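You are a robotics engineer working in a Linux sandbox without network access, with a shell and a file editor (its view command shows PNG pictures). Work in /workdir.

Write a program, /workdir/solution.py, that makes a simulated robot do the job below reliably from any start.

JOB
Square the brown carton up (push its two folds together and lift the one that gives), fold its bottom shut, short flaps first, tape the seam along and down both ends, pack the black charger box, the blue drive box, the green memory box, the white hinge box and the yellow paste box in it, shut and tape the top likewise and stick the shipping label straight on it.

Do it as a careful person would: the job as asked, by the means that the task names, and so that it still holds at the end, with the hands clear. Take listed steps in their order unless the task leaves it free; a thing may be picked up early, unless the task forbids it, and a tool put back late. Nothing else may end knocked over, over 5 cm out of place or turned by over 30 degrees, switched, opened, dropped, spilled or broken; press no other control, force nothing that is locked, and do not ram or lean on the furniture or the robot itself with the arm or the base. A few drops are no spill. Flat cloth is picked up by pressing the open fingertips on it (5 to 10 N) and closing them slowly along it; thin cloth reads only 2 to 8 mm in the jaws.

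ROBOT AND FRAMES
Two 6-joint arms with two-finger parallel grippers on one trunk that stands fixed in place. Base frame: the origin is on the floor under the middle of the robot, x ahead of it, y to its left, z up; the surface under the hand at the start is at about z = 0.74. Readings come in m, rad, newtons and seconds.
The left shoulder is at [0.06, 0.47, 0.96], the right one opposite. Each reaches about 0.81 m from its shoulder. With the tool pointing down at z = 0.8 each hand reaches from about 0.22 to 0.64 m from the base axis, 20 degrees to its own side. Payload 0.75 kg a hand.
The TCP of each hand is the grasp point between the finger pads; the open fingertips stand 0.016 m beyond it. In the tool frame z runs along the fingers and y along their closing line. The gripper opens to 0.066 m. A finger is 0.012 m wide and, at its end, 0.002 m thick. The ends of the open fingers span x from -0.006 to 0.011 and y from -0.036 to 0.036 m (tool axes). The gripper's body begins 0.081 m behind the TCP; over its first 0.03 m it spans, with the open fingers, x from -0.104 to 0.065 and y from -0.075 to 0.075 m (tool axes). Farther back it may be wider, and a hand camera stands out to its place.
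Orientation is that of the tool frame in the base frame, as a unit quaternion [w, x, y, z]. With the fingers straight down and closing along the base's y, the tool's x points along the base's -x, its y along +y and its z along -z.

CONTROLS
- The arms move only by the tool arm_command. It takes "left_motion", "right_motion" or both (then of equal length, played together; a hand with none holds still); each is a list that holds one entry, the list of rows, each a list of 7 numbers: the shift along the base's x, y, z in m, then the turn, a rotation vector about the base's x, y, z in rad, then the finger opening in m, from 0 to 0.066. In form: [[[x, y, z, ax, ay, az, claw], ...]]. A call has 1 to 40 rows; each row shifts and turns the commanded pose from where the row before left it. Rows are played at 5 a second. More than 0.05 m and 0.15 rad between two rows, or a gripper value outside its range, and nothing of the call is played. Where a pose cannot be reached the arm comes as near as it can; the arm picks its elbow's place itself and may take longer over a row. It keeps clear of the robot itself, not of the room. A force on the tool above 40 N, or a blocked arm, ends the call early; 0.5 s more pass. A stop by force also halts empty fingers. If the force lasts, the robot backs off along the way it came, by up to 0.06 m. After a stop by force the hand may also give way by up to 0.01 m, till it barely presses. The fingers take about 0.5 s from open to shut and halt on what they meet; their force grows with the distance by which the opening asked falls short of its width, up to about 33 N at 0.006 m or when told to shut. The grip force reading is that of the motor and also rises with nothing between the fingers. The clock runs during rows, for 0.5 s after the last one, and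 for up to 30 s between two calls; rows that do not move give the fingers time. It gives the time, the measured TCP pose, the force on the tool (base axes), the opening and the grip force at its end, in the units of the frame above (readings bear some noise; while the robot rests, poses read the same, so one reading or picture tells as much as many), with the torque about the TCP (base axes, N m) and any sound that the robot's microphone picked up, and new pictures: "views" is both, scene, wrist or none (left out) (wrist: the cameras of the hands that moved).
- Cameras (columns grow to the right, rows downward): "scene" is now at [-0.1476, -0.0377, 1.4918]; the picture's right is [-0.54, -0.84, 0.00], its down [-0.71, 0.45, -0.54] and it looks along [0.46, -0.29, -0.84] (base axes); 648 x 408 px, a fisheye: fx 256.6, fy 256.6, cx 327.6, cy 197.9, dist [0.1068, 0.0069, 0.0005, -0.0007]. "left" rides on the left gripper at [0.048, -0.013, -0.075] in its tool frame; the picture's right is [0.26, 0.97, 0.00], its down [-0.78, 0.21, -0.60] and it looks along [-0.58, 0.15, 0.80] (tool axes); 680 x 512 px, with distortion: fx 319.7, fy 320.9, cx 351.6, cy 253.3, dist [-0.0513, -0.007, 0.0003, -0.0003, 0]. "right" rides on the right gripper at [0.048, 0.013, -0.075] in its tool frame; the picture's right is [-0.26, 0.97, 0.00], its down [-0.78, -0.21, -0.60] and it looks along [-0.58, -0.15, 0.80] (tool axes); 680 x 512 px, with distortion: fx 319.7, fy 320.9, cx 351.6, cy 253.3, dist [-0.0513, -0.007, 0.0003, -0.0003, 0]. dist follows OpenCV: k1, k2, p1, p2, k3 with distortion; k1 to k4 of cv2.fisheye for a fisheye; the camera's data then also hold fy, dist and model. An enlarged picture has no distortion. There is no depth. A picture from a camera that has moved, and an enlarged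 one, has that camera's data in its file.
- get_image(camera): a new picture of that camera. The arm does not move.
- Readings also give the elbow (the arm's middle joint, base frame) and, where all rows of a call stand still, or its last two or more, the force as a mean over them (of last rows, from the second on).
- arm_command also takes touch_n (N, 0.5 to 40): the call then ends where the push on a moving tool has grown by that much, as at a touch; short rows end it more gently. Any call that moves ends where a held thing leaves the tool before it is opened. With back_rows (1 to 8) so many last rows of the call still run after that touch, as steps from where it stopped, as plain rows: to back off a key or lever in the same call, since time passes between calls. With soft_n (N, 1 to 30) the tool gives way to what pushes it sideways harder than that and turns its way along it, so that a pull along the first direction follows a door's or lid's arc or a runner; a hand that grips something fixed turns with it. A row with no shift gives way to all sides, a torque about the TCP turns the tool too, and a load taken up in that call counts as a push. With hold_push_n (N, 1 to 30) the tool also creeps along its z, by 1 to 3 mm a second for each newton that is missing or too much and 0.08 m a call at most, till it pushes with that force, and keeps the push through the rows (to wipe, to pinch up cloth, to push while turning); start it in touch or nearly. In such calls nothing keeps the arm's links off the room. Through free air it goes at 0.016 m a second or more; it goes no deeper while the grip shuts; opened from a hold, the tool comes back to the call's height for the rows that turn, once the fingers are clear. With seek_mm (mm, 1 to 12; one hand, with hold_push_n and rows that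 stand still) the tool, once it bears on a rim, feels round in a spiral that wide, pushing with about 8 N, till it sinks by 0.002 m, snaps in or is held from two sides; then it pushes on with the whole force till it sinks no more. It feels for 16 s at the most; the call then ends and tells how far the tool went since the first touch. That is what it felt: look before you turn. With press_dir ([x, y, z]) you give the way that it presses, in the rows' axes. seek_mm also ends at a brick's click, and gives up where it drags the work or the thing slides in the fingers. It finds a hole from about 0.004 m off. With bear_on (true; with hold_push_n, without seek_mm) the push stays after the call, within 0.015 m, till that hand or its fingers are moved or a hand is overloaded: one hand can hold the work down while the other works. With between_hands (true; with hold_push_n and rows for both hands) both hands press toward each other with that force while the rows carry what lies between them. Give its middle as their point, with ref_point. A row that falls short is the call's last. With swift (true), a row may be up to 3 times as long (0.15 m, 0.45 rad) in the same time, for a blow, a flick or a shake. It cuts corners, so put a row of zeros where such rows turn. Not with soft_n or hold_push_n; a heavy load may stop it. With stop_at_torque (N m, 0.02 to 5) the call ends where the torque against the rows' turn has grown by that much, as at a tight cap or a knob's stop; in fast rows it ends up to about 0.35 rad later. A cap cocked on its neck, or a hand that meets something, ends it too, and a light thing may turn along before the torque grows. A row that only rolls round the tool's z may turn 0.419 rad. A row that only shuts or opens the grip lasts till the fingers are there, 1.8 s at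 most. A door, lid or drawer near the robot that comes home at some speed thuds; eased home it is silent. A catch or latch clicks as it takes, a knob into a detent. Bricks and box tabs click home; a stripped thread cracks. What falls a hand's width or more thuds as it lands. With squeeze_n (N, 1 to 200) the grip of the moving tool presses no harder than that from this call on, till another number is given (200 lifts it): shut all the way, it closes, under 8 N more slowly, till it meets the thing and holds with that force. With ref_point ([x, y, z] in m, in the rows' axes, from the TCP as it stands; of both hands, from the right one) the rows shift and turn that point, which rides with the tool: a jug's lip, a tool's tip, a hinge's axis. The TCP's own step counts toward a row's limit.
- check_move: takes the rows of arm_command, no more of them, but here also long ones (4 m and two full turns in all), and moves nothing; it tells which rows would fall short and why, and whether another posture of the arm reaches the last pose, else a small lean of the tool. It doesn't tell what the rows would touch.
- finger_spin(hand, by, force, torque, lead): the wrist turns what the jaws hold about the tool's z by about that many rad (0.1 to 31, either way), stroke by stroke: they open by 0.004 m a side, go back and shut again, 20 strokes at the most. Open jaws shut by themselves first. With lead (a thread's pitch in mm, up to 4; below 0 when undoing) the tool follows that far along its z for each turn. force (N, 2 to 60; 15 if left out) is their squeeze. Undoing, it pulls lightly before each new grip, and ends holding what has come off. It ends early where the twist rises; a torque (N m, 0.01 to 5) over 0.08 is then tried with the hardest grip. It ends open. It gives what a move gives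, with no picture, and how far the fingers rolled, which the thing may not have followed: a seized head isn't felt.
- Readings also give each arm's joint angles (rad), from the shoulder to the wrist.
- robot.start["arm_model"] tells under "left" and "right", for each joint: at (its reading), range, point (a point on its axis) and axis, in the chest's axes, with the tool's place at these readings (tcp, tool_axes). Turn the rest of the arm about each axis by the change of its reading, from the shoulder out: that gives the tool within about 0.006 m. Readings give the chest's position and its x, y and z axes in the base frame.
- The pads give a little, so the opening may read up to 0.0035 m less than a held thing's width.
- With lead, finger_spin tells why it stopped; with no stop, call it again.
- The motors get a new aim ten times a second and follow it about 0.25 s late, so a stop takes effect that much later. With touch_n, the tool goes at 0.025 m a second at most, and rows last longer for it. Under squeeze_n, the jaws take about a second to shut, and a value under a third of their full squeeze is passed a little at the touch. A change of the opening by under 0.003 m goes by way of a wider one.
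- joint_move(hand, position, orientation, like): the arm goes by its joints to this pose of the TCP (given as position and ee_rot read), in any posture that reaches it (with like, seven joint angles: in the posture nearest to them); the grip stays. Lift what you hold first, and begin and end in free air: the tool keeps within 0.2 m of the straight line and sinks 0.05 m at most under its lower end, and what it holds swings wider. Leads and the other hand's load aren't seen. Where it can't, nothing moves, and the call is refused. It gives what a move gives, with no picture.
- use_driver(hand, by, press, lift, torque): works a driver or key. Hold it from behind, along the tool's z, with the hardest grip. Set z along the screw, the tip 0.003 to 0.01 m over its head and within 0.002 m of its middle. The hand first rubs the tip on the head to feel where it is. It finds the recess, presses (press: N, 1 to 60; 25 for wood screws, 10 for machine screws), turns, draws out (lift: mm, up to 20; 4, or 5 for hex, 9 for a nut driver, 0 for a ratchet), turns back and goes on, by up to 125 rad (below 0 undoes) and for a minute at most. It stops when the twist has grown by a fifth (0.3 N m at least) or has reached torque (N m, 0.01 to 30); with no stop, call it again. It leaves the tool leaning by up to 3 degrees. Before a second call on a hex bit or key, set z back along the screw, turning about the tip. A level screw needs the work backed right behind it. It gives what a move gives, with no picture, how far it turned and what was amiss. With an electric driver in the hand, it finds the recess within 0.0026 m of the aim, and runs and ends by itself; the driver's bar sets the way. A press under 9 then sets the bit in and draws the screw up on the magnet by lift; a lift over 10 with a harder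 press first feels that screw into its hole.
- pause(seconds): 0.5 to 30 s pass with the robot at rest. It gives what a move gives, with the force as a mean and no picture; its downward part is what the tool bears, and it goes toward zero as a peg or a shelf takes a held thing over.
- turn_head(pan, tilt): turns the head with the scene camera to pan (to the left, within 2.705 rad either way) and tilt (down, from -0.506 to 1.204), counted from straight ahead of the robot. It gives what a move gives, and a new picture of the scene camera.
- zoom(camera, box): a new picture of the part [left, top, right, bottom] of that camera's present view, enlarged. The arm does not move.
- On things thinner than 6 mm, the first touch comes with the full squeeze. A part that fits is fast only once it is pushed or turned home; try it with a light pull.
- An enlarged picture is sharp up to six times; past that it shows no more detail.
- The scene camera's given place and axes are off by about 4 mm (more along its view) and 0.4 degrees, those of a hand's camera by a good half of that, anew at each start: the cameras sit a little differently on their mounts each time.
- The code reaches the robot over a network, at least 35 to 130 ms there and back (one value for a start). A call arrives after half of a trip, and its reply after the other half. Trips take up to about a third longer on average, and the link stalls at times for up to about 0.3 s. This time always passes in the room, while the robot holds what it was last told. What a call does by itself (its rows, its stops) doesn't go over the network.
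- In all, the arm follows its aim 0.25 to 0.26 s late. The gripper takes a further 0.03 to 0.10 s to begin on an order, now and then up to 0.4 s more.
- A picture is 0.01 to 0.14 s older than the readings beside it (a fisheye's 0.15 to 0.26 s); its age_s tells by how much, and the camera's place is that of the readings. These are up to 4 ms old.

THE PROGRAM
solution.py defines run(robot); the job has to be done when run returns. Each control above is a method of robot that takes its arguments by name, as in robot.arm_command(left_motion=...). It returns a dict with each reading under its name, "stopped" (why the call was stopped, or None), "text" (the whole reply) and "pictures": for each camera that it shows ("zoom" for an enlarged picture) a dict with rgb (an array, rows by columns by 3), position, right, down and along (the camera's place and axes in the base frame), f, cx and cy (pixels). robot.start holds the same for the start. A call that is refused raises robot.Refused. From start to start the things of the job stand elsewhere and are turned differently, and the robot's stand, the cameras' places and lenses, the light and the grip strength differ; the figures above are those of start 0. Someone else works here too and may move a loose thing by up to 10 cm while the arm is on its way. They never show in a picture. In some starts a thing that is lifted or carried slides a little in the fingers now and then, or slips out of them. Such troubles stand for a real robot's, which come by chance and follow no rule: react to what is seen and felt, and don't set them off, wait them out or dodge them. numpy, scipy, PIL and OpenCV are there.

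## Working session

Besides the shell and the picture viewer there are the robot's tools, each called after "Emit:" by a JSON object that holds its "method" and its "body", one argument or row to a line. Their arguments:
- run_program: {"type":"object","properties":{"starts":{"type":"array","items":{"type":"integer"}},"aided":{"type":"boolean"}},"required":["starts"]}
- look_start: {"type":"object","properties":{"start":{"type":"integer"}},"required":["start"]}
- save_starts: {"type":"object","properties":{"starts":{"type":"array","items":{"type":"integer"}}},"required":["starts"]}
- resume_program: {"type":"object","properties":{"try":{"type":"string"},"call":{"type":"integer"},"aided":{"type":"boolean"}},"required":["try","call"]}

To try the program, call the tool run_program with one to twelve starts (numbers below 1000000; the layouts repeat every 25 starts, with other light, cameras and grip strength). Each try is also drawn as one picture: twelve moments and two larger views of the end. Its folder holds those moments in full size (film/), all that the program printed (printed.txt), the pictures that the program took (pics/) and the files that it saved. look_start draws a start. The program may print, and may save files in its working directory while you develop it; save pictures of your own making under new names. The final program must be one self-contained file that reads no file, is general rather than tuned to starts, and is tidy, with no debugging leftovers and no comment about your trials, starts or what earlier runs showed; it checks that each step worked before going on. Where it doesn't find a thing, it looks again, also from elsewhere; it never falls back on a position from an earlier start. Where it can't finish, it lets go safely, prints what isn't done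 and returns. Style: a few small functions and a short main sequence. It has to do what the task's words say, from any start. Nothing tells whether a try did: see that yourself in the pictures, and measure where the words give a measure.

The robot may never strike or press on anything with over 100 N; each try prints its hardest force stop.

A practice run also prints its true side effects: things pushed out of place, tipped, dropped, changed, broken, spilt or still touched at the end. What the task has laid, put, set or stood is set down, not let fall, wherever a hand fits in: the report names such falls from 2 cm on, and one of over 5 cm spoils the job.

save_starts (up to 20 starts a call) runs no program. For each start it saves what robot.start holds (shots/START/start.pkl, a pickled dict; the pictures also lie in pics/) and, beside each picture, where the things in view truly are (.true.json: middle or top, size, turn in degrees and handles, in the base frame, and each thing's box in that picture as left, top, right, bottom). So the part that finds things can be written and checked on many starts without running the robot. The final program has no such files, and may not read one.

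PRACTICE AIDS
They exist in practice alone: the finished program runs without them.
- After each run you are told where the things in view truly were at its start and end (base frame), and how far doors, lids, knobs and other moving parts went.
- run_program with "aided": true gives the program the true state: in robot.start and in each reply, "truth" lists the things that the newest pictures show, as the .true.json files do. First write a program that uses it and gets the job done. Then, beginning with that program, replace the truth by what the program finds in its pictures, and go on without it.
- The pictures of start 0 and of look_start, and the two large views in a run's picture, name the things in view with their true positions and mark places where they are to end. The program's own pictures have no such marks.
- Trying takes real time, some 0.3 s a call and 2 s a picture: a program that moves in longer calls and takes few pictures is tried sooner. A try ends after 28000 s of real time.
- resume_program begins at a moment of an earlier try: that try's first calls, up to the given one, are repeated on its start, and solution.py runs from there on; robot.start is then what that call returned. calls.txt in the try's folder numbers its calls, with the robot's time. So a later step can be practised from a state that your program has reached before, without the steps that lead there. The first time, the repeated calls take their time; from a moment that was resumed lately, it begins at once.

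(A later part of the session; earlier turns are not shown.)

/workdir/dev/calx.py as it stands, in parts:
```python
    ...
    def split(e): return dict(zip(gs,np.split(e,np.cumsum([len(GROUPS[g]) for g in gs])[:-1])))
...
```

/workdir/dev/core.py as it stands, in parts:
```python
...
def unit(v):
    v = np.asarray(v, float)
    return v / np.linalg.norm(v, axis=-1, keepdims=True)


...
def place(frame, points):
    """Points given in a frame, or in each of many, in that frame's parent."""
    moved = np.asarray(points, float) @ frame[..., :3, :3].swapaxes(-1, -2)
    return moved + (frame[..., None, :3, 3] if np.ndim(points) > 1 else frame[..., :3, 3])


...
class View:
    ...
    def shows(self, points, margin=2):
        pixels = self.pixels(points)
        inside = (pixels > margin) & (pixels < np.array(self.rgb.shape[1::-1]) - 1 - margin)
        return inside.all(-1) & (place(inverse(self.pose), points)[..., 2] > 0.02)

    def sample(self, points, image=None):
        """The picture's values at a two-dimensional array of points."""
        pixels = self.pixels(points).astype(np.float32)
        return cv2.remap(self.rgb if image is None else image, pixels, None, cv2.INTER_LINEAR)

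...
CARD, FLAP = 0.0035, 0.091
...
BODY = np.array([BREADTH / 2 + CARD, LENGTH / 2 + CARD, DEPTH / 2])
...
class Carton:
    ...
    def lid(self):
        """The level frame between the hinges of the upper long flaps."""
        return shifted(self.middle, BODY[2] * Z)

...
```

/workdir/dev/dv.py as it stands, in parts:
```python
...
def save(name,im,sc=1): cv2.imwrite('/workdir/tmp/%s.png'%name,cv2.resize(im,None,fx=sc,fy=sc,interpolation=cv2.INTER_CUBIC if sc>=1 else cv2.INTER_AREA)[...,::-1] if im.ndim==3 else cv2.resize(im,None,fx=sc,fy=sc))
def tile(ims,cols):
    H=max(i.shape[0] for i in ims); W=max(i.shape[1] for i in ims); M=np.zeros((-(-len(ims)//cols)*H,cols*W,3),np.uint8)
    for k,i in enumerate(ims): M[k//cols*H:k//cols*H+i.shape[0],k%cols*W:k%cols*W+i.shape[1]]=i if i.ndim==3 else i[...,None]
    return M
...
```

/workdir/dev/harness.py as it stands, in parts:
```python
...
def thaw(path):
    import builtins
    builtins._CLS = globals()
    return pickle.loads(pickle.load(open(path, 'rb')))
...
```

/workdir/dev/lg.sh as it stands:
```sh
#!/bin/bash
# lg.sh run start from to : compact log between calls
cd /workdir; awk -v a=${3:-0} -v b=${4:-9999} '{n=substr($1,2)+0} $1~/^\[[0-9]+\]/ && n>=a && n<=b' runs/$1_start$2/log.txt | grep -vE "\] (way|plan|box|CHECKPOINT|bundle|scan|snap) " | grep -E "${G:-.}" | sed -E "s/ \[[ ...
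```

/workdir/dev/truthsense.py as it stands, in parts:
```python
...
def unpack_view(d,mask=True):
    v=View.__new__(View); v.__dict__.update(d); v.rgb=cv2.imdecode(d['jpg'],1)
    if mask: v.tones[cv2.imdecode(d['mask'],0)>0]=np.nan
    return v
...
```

```bash
cd /workdir && for s in 2 3 6 10 12 18 19 24; do echo "== $s"; G="SEE held|laid" W=170 dev/lg.sh 070 $s 42 600; done; cat dev/sv.py; python3 dev/sv.py a 4 0.5 '070_start19/*held*' '070_start24/*held*' | tail -2
```

```text
== 2
[112] SEE held h .14 .38 moved 8 -7 -7 3.9 err 9 -3 -8 3.3
[116] SEE held h .13 .37 moved -9 -5 -2 3.6 err -5 4 2 2.7
[127] SEE held h .12 .36 moved -12 9 12 5.7 err 1 0 -2 3.0
[132] SEE held h .22 .52 moved 3 1 -3 2.8 err 5 -2 -1 .6
[136] laid [True, True, True, True]
[340] SEE held h .15 .40 moved 5 -6 -6 4.0 err 6 -4 -8 3.7
[344] SEE held h .15 .39 moved -10 -6 1 2.9 err -3 4 4 2.4
[353] SEE held h .15 .40 moved -11 9 11 5.2 err -2 2 1 2.7
[358] SEE held h .23 .52 moved 3 -2 2 3.2 err 3 -2 2 1.3
[362] laid [True, True, True, True]
== 3
[109] SEE held h .15 .39 moved 10 -6 -7 4.6 err 10 -7 -11 5.0
[113] SEE held h .14 .37 moved -7 -8 -4 3.3 err 1 1 -0 1.0
[124] SEE held h .12 .37 moved -10 10 9 5.1 err 4 -3 -6 2.7
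[129] SEE held h .22 .53 moved -2 4 -7 3.8 err 1 -3 3 1.1
[133] laid [True, False, True, False]
== 6
[120] SEE held h .13 .37 moved 11 -11 -8 4.6 err 12 -6 -11 4.6
[124] SEE held h .13 .36 moved -18 -4 7 5.9 err -7 6 7 3.3
[133] SEE held h .12 .37 moved -7 4 7 3.2 err 1 1 0 2.4
[138] SEE held h .21 .52 moved 2 -9 4 4.0 err 3 -3 1 .6
[142] laid [False, True, True, False]
== 10
[131] SEE held h .14 .37 moved 5 -6 -9 3.7 err 9 -7 -9 3.9
[135] SEE held h .14 .37 moved -5 -9 -4 4.0 err 0 0 0 1.9
[144] SEE held h .12 .37 moved -13 9 11 5.3 err -1 0 0 1.9
[149] SEE held h .22 .51 moved -4 -3 -2 4.8 err 2 -5 4 1.0
[153] laid [True, False, False, False]
[414] SEE held h .14 .38 moved 2 -7 -7 3.5 err 6 -4 -6 3.7
[418] SEE held h .16 .41 moved -12 -6 2 4.3 err -5 3 7 3.2
[427] SEE held h .17 .43 moved -7 6 5 3.1 err 2 -1 -1 5.0
[432] SEE held h .22 .51 moved -0 0 -3 5.6 err 2 -5 5 1.5
[436] laid [True, True, True, True]
== 12
[112] SEE held h .11 .34 moved 6 -7 -7 3.9 err 10 -4 -9 3.8
[116] SEE held h .14 .38 moved -6 -6 -3 2.7 err 1 -1 -5 2.8
[127] SEE held h .12 .36 moved -8 17 12 6.3 err 0 1 -0 3.1
[132] SEE held h .22 .52 moved -2 -2 -4 5.1 err 3 -2 2 .7
[136] laid [True, False, False, False]
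== 18
[113] SEE held h .14 .38 moved 11 -7 -10 4.6 err 13 -7 -13 5.8
[117] SEE held h .13 .37 moved -10 -10 0 4.7 err -0 0 1 1.3
[126] SEE held h .11 .35 moved -13 9 10 5.2 err -3 1 3 2.8
[131] SEE held h .12 .37 moved -9 -5 1 3.4 err -2 -2 7 5.3
[135] laid [False, True, True, False]
== 19
[109] SEE held h .04 .23 moved -54 -49 21 22.1 err 31 36 -34 19.3
[115] SEE held h .03 .22 moved -58 -55 26 24.1 err 21 40 -24 17.5
[126] SEE held h .20 .48 moved -77 -80 40 36.3 err 8 -10 -11 5.3
== 24
[132] SEE held h .15 .40 moved 27 10 -11 8.0 err 6 1 -4 3.3
[136] SEE held h .18 .44 moved 3 -14 -14 5.4 err 4 -2 -6 2.4
[147] SEE held h .13 .37 moved -14 16 16 7.6 err -4 5 4 3.1
[152] SEE held h .23 .55 moved -3 6 -5 5.4 err 1 -1 3 .7
[156] laid [True, False, False, False]
#!/usr/bin/env python3
"""sv.py out cols scale pattern... : overlays of saved sightings (magenta = found, cyan = truth)"""
import sys; sys.path.insert(0,'/workdir/dev')
from data import *
def look_of(d):
    n=d['name']; return d['thing'].look if n=='carton' else Gun.look if 'gun' in n else new_feeder().look if 'feeder' in n else new_box(n).look
if __name__=='__main__':
    ims=[]
    for pat in sys.argv[4:]:
        for f in sorted(glob.glob('/workdir/runs/'+pat)):
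            d=thaw(f)
            if 'views' not in d: ims.append(unpack_view(d).rgb); continue
            for v in map(unpack_view,d['views']):
                im=v.rgb.copy(); im[np.isnan(v.tones[...,0])]//=2
                if d['true'] is not None: show(v,look_of(d),d['true'],(0,255,255),im)
                ims.append(show(v,look_of(d),d['s'].frame,im=im)); cv2.putText(im,f.split('_start')[1][:-4],(3,22),0,.7,(255,255,0),2)
    save(sys.argv[1],tile(ims,int(sys.argv[2])),float(sys.argv[3]))
```

View /workdir/tmp/a.png

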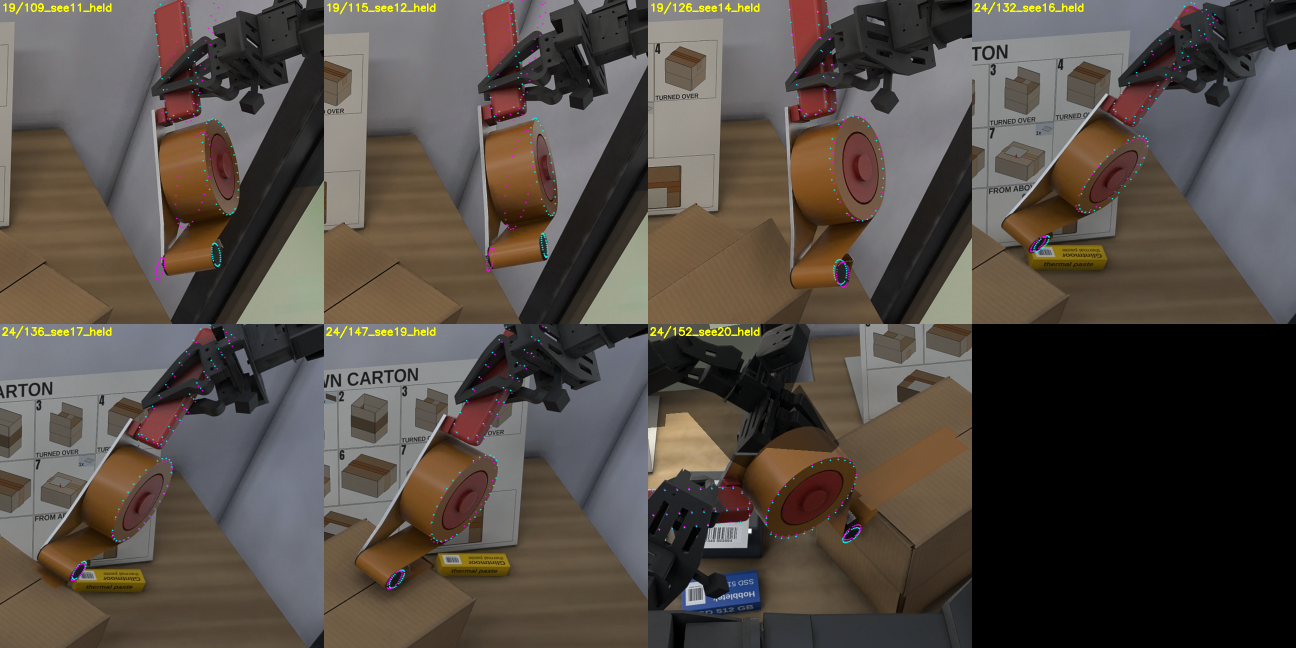

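```bash
cd /workdir && for s in 2 3 6 10 12 18 19 21 24; do n=$(grep -m1 "SEE held" runs/070_start$s/log.txt | grep -oE "^\[[0-9]+" | tr -d '['); echo -n "$s: "; awk -v a=$((n-7)) -v b=$((n-4)) '{m=substr($1,2)+0} m>=a && m<=b && / R p/' runs/070_start$s/log.txt | grep -oE "\[[-0-9. ]{22,}\]" | tr '\n' ' '; echo; done
cat > tmp/v1.py <<'EOF'
import sys; sys.path.insert(0,'/workdir/dev')
from data import *
def unrolled(c,views):
    """the seam's surroundings unrolled: right wall, top, left wall"""
    out=[]
    for v in views:
        s,x=np.meshgrid(np.arange(-.205,.205,.0008),np.arange(-.05,.05,.0008))
        over=np.maximum(np.abs(s)-BODY[1],0); P=place(c.lid,np.stack([x,np.clip(s,-BODY[1],BODY[1]),CARD-over],-1))
        N=np.where((over>0)[...,None],np.sign(s)[...,None]*c.lid[:3,1],Z); f=(unit(v.eye-P)*N).sum(-1)*v.shows(P)
        out.append((f,v.sample(P)))
    k=np.argmax([f for f,_ in out],0); return np.take_along_axis(np.array([im for _,im in out]),k[None,...,None],0)[0]
if __name__=='__main__':
    ims=[]
    for pat in sys.argv[1:]:
      for f in sorted(glob.glob('/workdir/runs/'+pat+'/[0-9][0-9][0-9]_tape.pkl')):
        d=thaw(f); im=unrolled(d['carton'],[unpack_view(v) for v in d['views']]).copy(); cv2.putText(im,f.split('_start')[1][:-9],(3,14),0,.5,(255,255,0),1); ims.append(im)
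    save('a',tile(ims,2) if 0 else np.vstack([np.hstack(r) for r in zip(ims[::2],(ims+[0*ims[0]])[1::2])]),1)
EOF
python3 tmp/v1.py '070*'
```

```text
2: [-0.3  0.1  1.4  0.6  1.2  0.9] [-0.3  0.4  1.2  0.9  1.3 -0.8] 
3: [-0.5  0.   1.6  0.5  1.1  0.7] [-0.3  0.3  1.4  0.9  1.2 -0.7] 
6: [-0.3  0.4  1.3  0.8  1.2 -0.8] 
10: [-0.3  0.4  1.2  0.9  1.3 -0.8] 
12: [-0.2  0.4  1.2  0.8  1.2 -0.7] 
18: [-0.3  0.1  1.4  0.5  1.3  0.9] [-0.3  0.4  1.3  0.8  1.3 -0.8] 
19: [-0.3  0.4  1.3  1.   1.2 -0.7] 
21: [-0.3  0.1  1.5  0.7  1.4  0.8] [-0.3  0.3  1.3  0.9  1.4 -0.9] 
24: [-0.5  0.   1.6  0.5  1.1  0.6] [-0.3  0.3  1.3  0.9  1.2 -0.8] 
```

View /workdir/tmp/a.png

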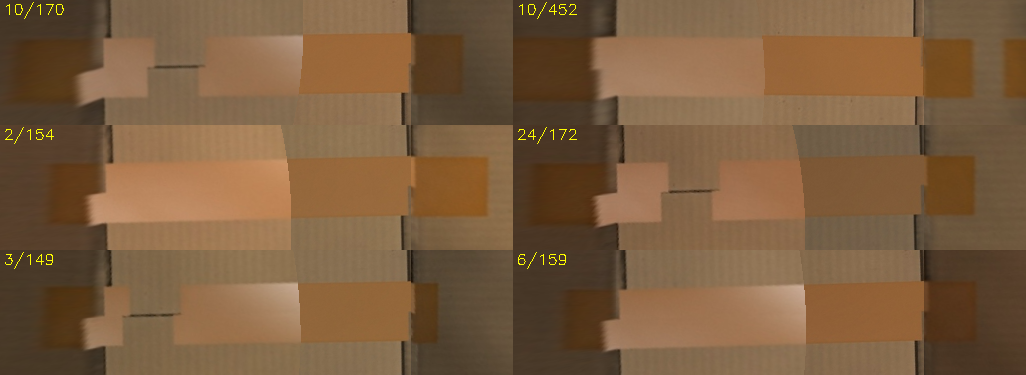

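```bash
cd /workdir && for s in 2 3 6 10 12 18 24; do echo "== $s"; grep -E "ROLL|SEE held" runs/070_start$s/log.txt | sed -E 's/^\[[0-9]+\] //; s/ROLL want \[[^]]*\] got//; s/SEE held.*err/| err/; s/\.( |\])/\1/g; s/ +/ /g; s/\[ /[/; s/w[0-9]+\.[0-9] //; s/0\././; s/a (rip|snap)[^;,]*/\1/g' | tr '\n' ' ' | cut -c1-1300; echo; done; for s in 2 3 19 21 24; do grep -B8 -m1 "SEE held" runs/070_start$s/log.txt >/dev/null; awk '/STEP 4/{f=1} f&&/way right/{print; n++} n>=2{exit}' runs/070_start$s/log.txt | tr '\n' ' '; echo; done
```

```text
== 2
| err 9 -3 -8 3.3  [3 -139 -36] T-.43   [5 -133 -32] T-1.20 rip  [9 -115 31] T-.18 rip | err -5 4 2 2.7  [4 -93 28] T-.06   [4 -104 9] T.44   [3 -107 5] T.46   [3 -109 2] T.44 rip  [6 -55 16] T-.20 rip | err 1 0 -2 3.0  [3 -34 18] T-.01   [6 -36 14] T.48 rip  [5 143 -11] T.44 rip, rip, rip, rip, rip rip, rip | err 5 -2 -1 .6  [5 133 -11] T.50   [4 127 -8] T1.26 rip  [5 137 -41] T.26 rip  [4 184 58] T.24 snap | err 6 -4 -8 3.7  [2 -138 -39] T-.47   [4 -133 -34] T-1.38 rip  [7 -111 28] T-.14 rip | err -3 4 4 2.4  [4 -93 23] T-.03   [3 -103 5] T.43 rip  [3 -53 13] T-.19 rip | err -2 2 1 2.7  [2 -31 16] T.11   [7 -35 13] T.57 rip  [4 144 -15] T.48 rip, rip, rip, rip, rip rip | err 3 -2 2 1.3  [4 131 -15] T.33   [6 128 -10] T1.25 rip  [4 137 -47] T.30 rip  [4 183 55] T.29 snap 

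== 3
| err 10 -7 -11 5.0  [2 -140 -35] T-.39 rip  [4 -134 -32] T-1.21   [9 -115 30] T-.13 rip | err 1 1 -0 1.0  [4 -96 28] T-.13   [2 -107 8] T.34   [1 -110 6] T.36   [1 -110 3] T.42   [3 -57 17] T-.19 snap, rip | err 4 -3 -6 2.7  [3 -34 20] T-.02   [2 -37 12] T.40 rip  [4 141 -10] T.35 rip, rip, rip, rip, rip rip | err 1 -3 3 1.1  [5 132 -11] T.76   [5 112 -2] T.51 rip  [4 135 -40] T.25   [6 182 60] T.32 snap 

== 6
| err 12 -6 -11 4.6  [1 -140 -38] T-.50 rip  [2 -135 -34] T-1.16   [6 -115 29] T-.11  | err -7 6 7 3.3  [3 -96 27] T-.11   [3 -105 10] T.52 rip  [2 -56 18] T-.19 rip | err 1 1 0 2.4  [4 -36 18] T-.03   [5 -37 16] T.55 rip  [0 143 -11] T.40 rip, rip, rip, rip, rip rip, rip | err 3 -3 1 .6  [1 130 -10] T.32   [2 112 -5] T.76 rip  [1 134 -42] T.27   [5 180 60] T.21 snap 

== 10
| err 9 -7 -9 3.9  [-2 -139 -37] T-.39 rip  [-0 -132 -31] T-1.07 rip  [3 -115 30] T-.16 rip | err 0 0 0 1.9  [1 -95 27] T-.11   [1 -106 8] T.46 rip  [-1 -54 16] T-.20  | err -1 0 0 1.9  [-1 -33 18] T.02   [2 -39 15] T.51 snap, rip  [-0 141 -14] T.37 rip, rip, rip, rip, rip rip, rip | err 2 -5 4 1.0  [-0 132 -12] T.55   [1 113 -5] T.76 rip  [0 134 -43] T.27   [1 180 57] T.23 snap | err 6 -4 -6 3.7  [1 -140 -37] T-.38   [3 -133 -32] T-1.11 rip  [6 -115 28] T-.13 rip | err -5 3 7 3.2  [3 -95 26] T-.13   [3 -107 8] T.40 rip  [1 -55 15] T-.19 rip | err 2 -1 -1 5.0  [2 -35 18] T.02   [2 -38 13] T.42 rip  [1 141 -12] T.46 rip, rip, rip, rip, rip rip, rip | err 2 -5 5 1.5  [2 135 -12] T.64   [5 132 -8] T1.49 rip  [3 134 -43] T.27 rip  [2 180 60] T.28 snap 

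== 12
| err 10 -4 -9 3.8  [0 -136 -37] T-.46 rip  [3 -130 -31] T-1.13 rip  [7 -113 30] T-.13 rip | err 1 -1 -5 2.8  [3 -96 27] T-.09   [1 -107 6] T.29   [1 -109 4] T.34   [0 -110 1] T.36   [2 -54 15] T-.18  | err 0 1 -0 3.1  [2 -33 18] T-.02   [3 -35 14] T.43 snap, rip  [3 144 -13] T.46 rip, rip, rip, rip, rip rip | err 3 -2 2 .7  [4 134 -12] T.58   [6 120 -6] T.98 rip  [3 136 -42] T.27   [3 183 59] T.29 snap 

== 18
| err 13 -7 -13 5.8  [-1 -139 -37] T-.48 rip  [1 -132 -31] T-1.11   [5 -117 31] T-.19  | err -0 0 1 1.3  [1 -95 28] T-.11   [2 -106 10] T.46 rip  [0 -56 17] T-.18 rip | err -3 1 3 2.8  [1 -35 20] T.10   [4 -38 17] T.54 rip  [0 141 -13] T.39 rip, rip, rip, rip, rip rip | err -2 -2 7 5.3  [1 134 -14] T.76   [3 116 -6] T.97 rip  [2 133 -40] T.30   [2 180 58] T.26 snap 

== 24
| err 6 1 -4 3.3  [-2 -136 -34] T-.42   [-0 -127 -28] T-1.09 rip  [4 -112 34] T-.16 rip, rip | err 4 -2 -6 2.4  [1 -94 29] T-.09   [-2 -108 7] T.27   [-3 -109 5] T.30   [-3 -109 4] T.33   [-1 -54 19] T-.17 rip | err -4 5 4 3.1  [-2 -31 21] T.01   [0 -37 16] T.32 snap, rip  [1 144 -10] T.45 rip, rip, rip, rip, rip rip, rip | err 1 -1 3 .7  [2 132 -10] T.30   [2 127 -4] T1.01 rip  [1 135 -41] T.28   [-0 183 60] T.31 snap 

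[100] way right 0 0.0421 0.025 [105] way right 32 0.0449 0.025 
[97] way right 0 0.0419 0.025 [102] way right 1 0.0449 0.025 
[98] way right 0 0.042 0.025 [103] way right 46 0.0412 0.025 
[132] way right 0 0.042 0.025 [137] way right 16 0.0274 0.025 
[120] way right 0 0.042 0.025 [125] way right 1 0.0443 0.025 
```

```bash
cd /workdir && dev/lg.sh 070 21 120 127; grep -E "^\[12[0-2]\] (plan|way)" runs/070_start21/log.txt; dev/lg.sh 070 24 108 114;  grep -E "^\[1(08|09|10)\] (plan|way)" runs/070_start24/log.txt; for s in 2 3 6 10 12 18 19 21 24; do grep -E "snap long" runs/070_start$s/log.txt | sed -E "s/'//g" | cut -c1-200; done;  python3 dev/sv.py a 3 0.6 '070_start21/*_long.pkl' '070_start21/*step03.pkl' '070_start24/*_long.pkl'
```

```text
[120] STEP 3 fold the bottom long flaps
[121] t291 R p[.225 -.235 1.051] e[-1 -1 -1] F[2 0 2] w.0 
[122] t296 L p[.437 -.08 1.049] e[-2 0 1] F[-5 4 0] w.1 
[123] t297 L p[.43 -.088 1.01 ] e[1 -1 2] F[0 -1 2] w.1 R p[.236 -.228 1.011] e[0 -2 -1] F[0 1 2] w.0 
[124] t301 L p[.356 -.133 .94 ] e[-1 2 -6] F[0 -1 2] w.1 R p[.309 -.18 .95 ] e[0 -1 0] F[0 1 5] w.0 
[125] t310 L p[.355 -.132 .935] e[-1 2 -11] F[-1 1 1] w.1 R p[.309 -.18 .95 ] e[0 -1 -1] F[-1 2 5] w.0 {seconds: 8}
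[127] t313 L p[.39 -.058 1.032] e[0 -2 0] F[5 -5 0] w.1 R p[.243 -.223 1.055] e[0 -1 -1] F[0 0 -3] w.0 
[120] plan plan_pair.<locals>.<lambda> right 0.9488 {'tilt': 42, 'swing': 0}
[120] plan plan_pair.<locals>.<lambda> left 0.6083 {'tilt': 62, 'swing': -20}
[120] way right 1 0.0313 0.025
[121] way left 0 0.0118 0.0088
[108] STEP 3 fold the bottom long flaps
[109] t313 R p[.242 -.223 1.056] e[-3 -1 4] F[1 -1 2] w.2 
[110] t317 L p[.458 -.078 1.047] e[-2 -1 0] F[-3 2 -1] w.0 
[111] t318 L p[.447 -.083 1.007] e[-1 1 -1] F[1 0 2] w.0 R p[.252 -.216 1.015] e[-4 -1 3] F[0 0 2] w.2 
[112] t322 L p[.376 -.127 .949] e[2 2 3] F[1 -1 5] w.0 R p[.328 -.171 .952] e[-2 0 2] F[-1 0 6] w.2 
[113] t331 L p[.376 -.128 .949] e[1 1 3] F[1 0 7] w.0 R p[.328 -.172 .952] e[-2 0 1] F[-2 0 8] w.2 {seconds: 8}
[108] plan plan_pair.<locals>.<lambda> right 0.9514 {'tilt': 42, 'swing': 0}
[108] plan plan_pair.<locals>.<lambda> left 0.8401 {'tilt': 62, 'swing': 0}
[108] way right 1 0.0315 0.025
[109] way left 0 0.011 0.008
[93] snap long ([0.328, -0.265, 0.881], -56.0, 90, [0.24, 0.101, 0.004]) {lbf: 92.2, fbf: 90.3, lw: 87.9, bbf: 90.3, bw: 92.1, rbf: 92.6, ltf: -0.0, ftf: -0.8}
[321] snap long ([0.488, -0.162, 0.792], -61.0, 90, [0.24, 0.101, 0.004]) {ltf: 90.0, lw: 89.3, btf: 90.3, ftf: 90.3, lbf: 89.8, bw: 90.7, bbf: 90.0, fbf: 90.0}
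[91] snap long ([0.325, -0.264, 0.881], -57.0, 90, [0.24, 0.101, 0.004]) {lbf: 91.3, lw: 87.9, fbf: 90.3, bbf: 90.3, bw: 92.1, rbf: 93.6, ltf: -0.0, ftf: -1.0}
[103] snap long ([0.323, -0.269, 0.881], -57.0, 90, [0.24, 0.101, 0.004]) {lbf: 92.3, lw: 87.9, fbf: 90.3, bbf: 90.4, bw: 92.1, rbf: 95.1, ltf: -0.0, ftf: -1.1}
[114] snap long ([0.324, -0.271, 0.881], -56.0, 90, [0.24, 0.101, 0.004]) {lbf: 90.1, fbf: 90.3, lw: 87.9, bbf: 90.3, bw: 92.1, rbf: 92.9, ltf: -0.0, ftf: -2.5}
[397] snap long ([0.485, -0.169, 0.792], -60.0, 90, [0.24, 0.101, 0.004]) {ltf: 90.0, lw: 89.4, btf: 90.3, ftf: 90.3, lbf: 89.7, bw: 90.6, bbf: 90.0, fbf: 90.0}
[94] snap long ([0.346, -0.237, 0.881], -57.0, 90, [0.24, 0.101, 0.004]) {lbf: 90.9, lw: 87.9, fbf: 90.3, bbf: 90.3, bw: 92.1, rbf: 94.0, ltf: -0.0, ftf: -1.3}
[94] snap long ([0.325, -0.27, 0.881], -56.0, 90, [0.24, 0.101, 0.004]) {lbf: 94.5, fbf: 90.4, lw: 87.9, bbf: 90.4, bw: 92.1, rbf: 94.9, ltf: -0.0, ftf: -0.7}
[92] snap long ([0.327, -0.265, 0.881], -56.0, 90, [0.24, 0.101, 0.004]) {lbf: 90.6, lw: 87.9, fbf: 90.3, bbf: 90.3, bw: 92.1, rbf: 93.2, ltf: -0.0, ftf: 0.2}
[126] snap long ([0.255, -0.319, 0.881], -48.0, 90, [0.24, 0.101, 0.004]) {lbf: 89.7, bbf: 7.8, lw: 87.9, bw: 92.1, fbf: 70.8, rbf: 93.3, btf: -1.8, ltf: -0.0}
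[114] snap long ([0.323, -0.265, 0.881], -58.0, 90, [0.24, 0.101, 0.004]) {lbf: 91.4, fbf: 90.3, lw: 87.9, bbf: 90.3, bw: 92.1, rbf: 90.0, ltf: 0.0, ftf: 0.8}
```

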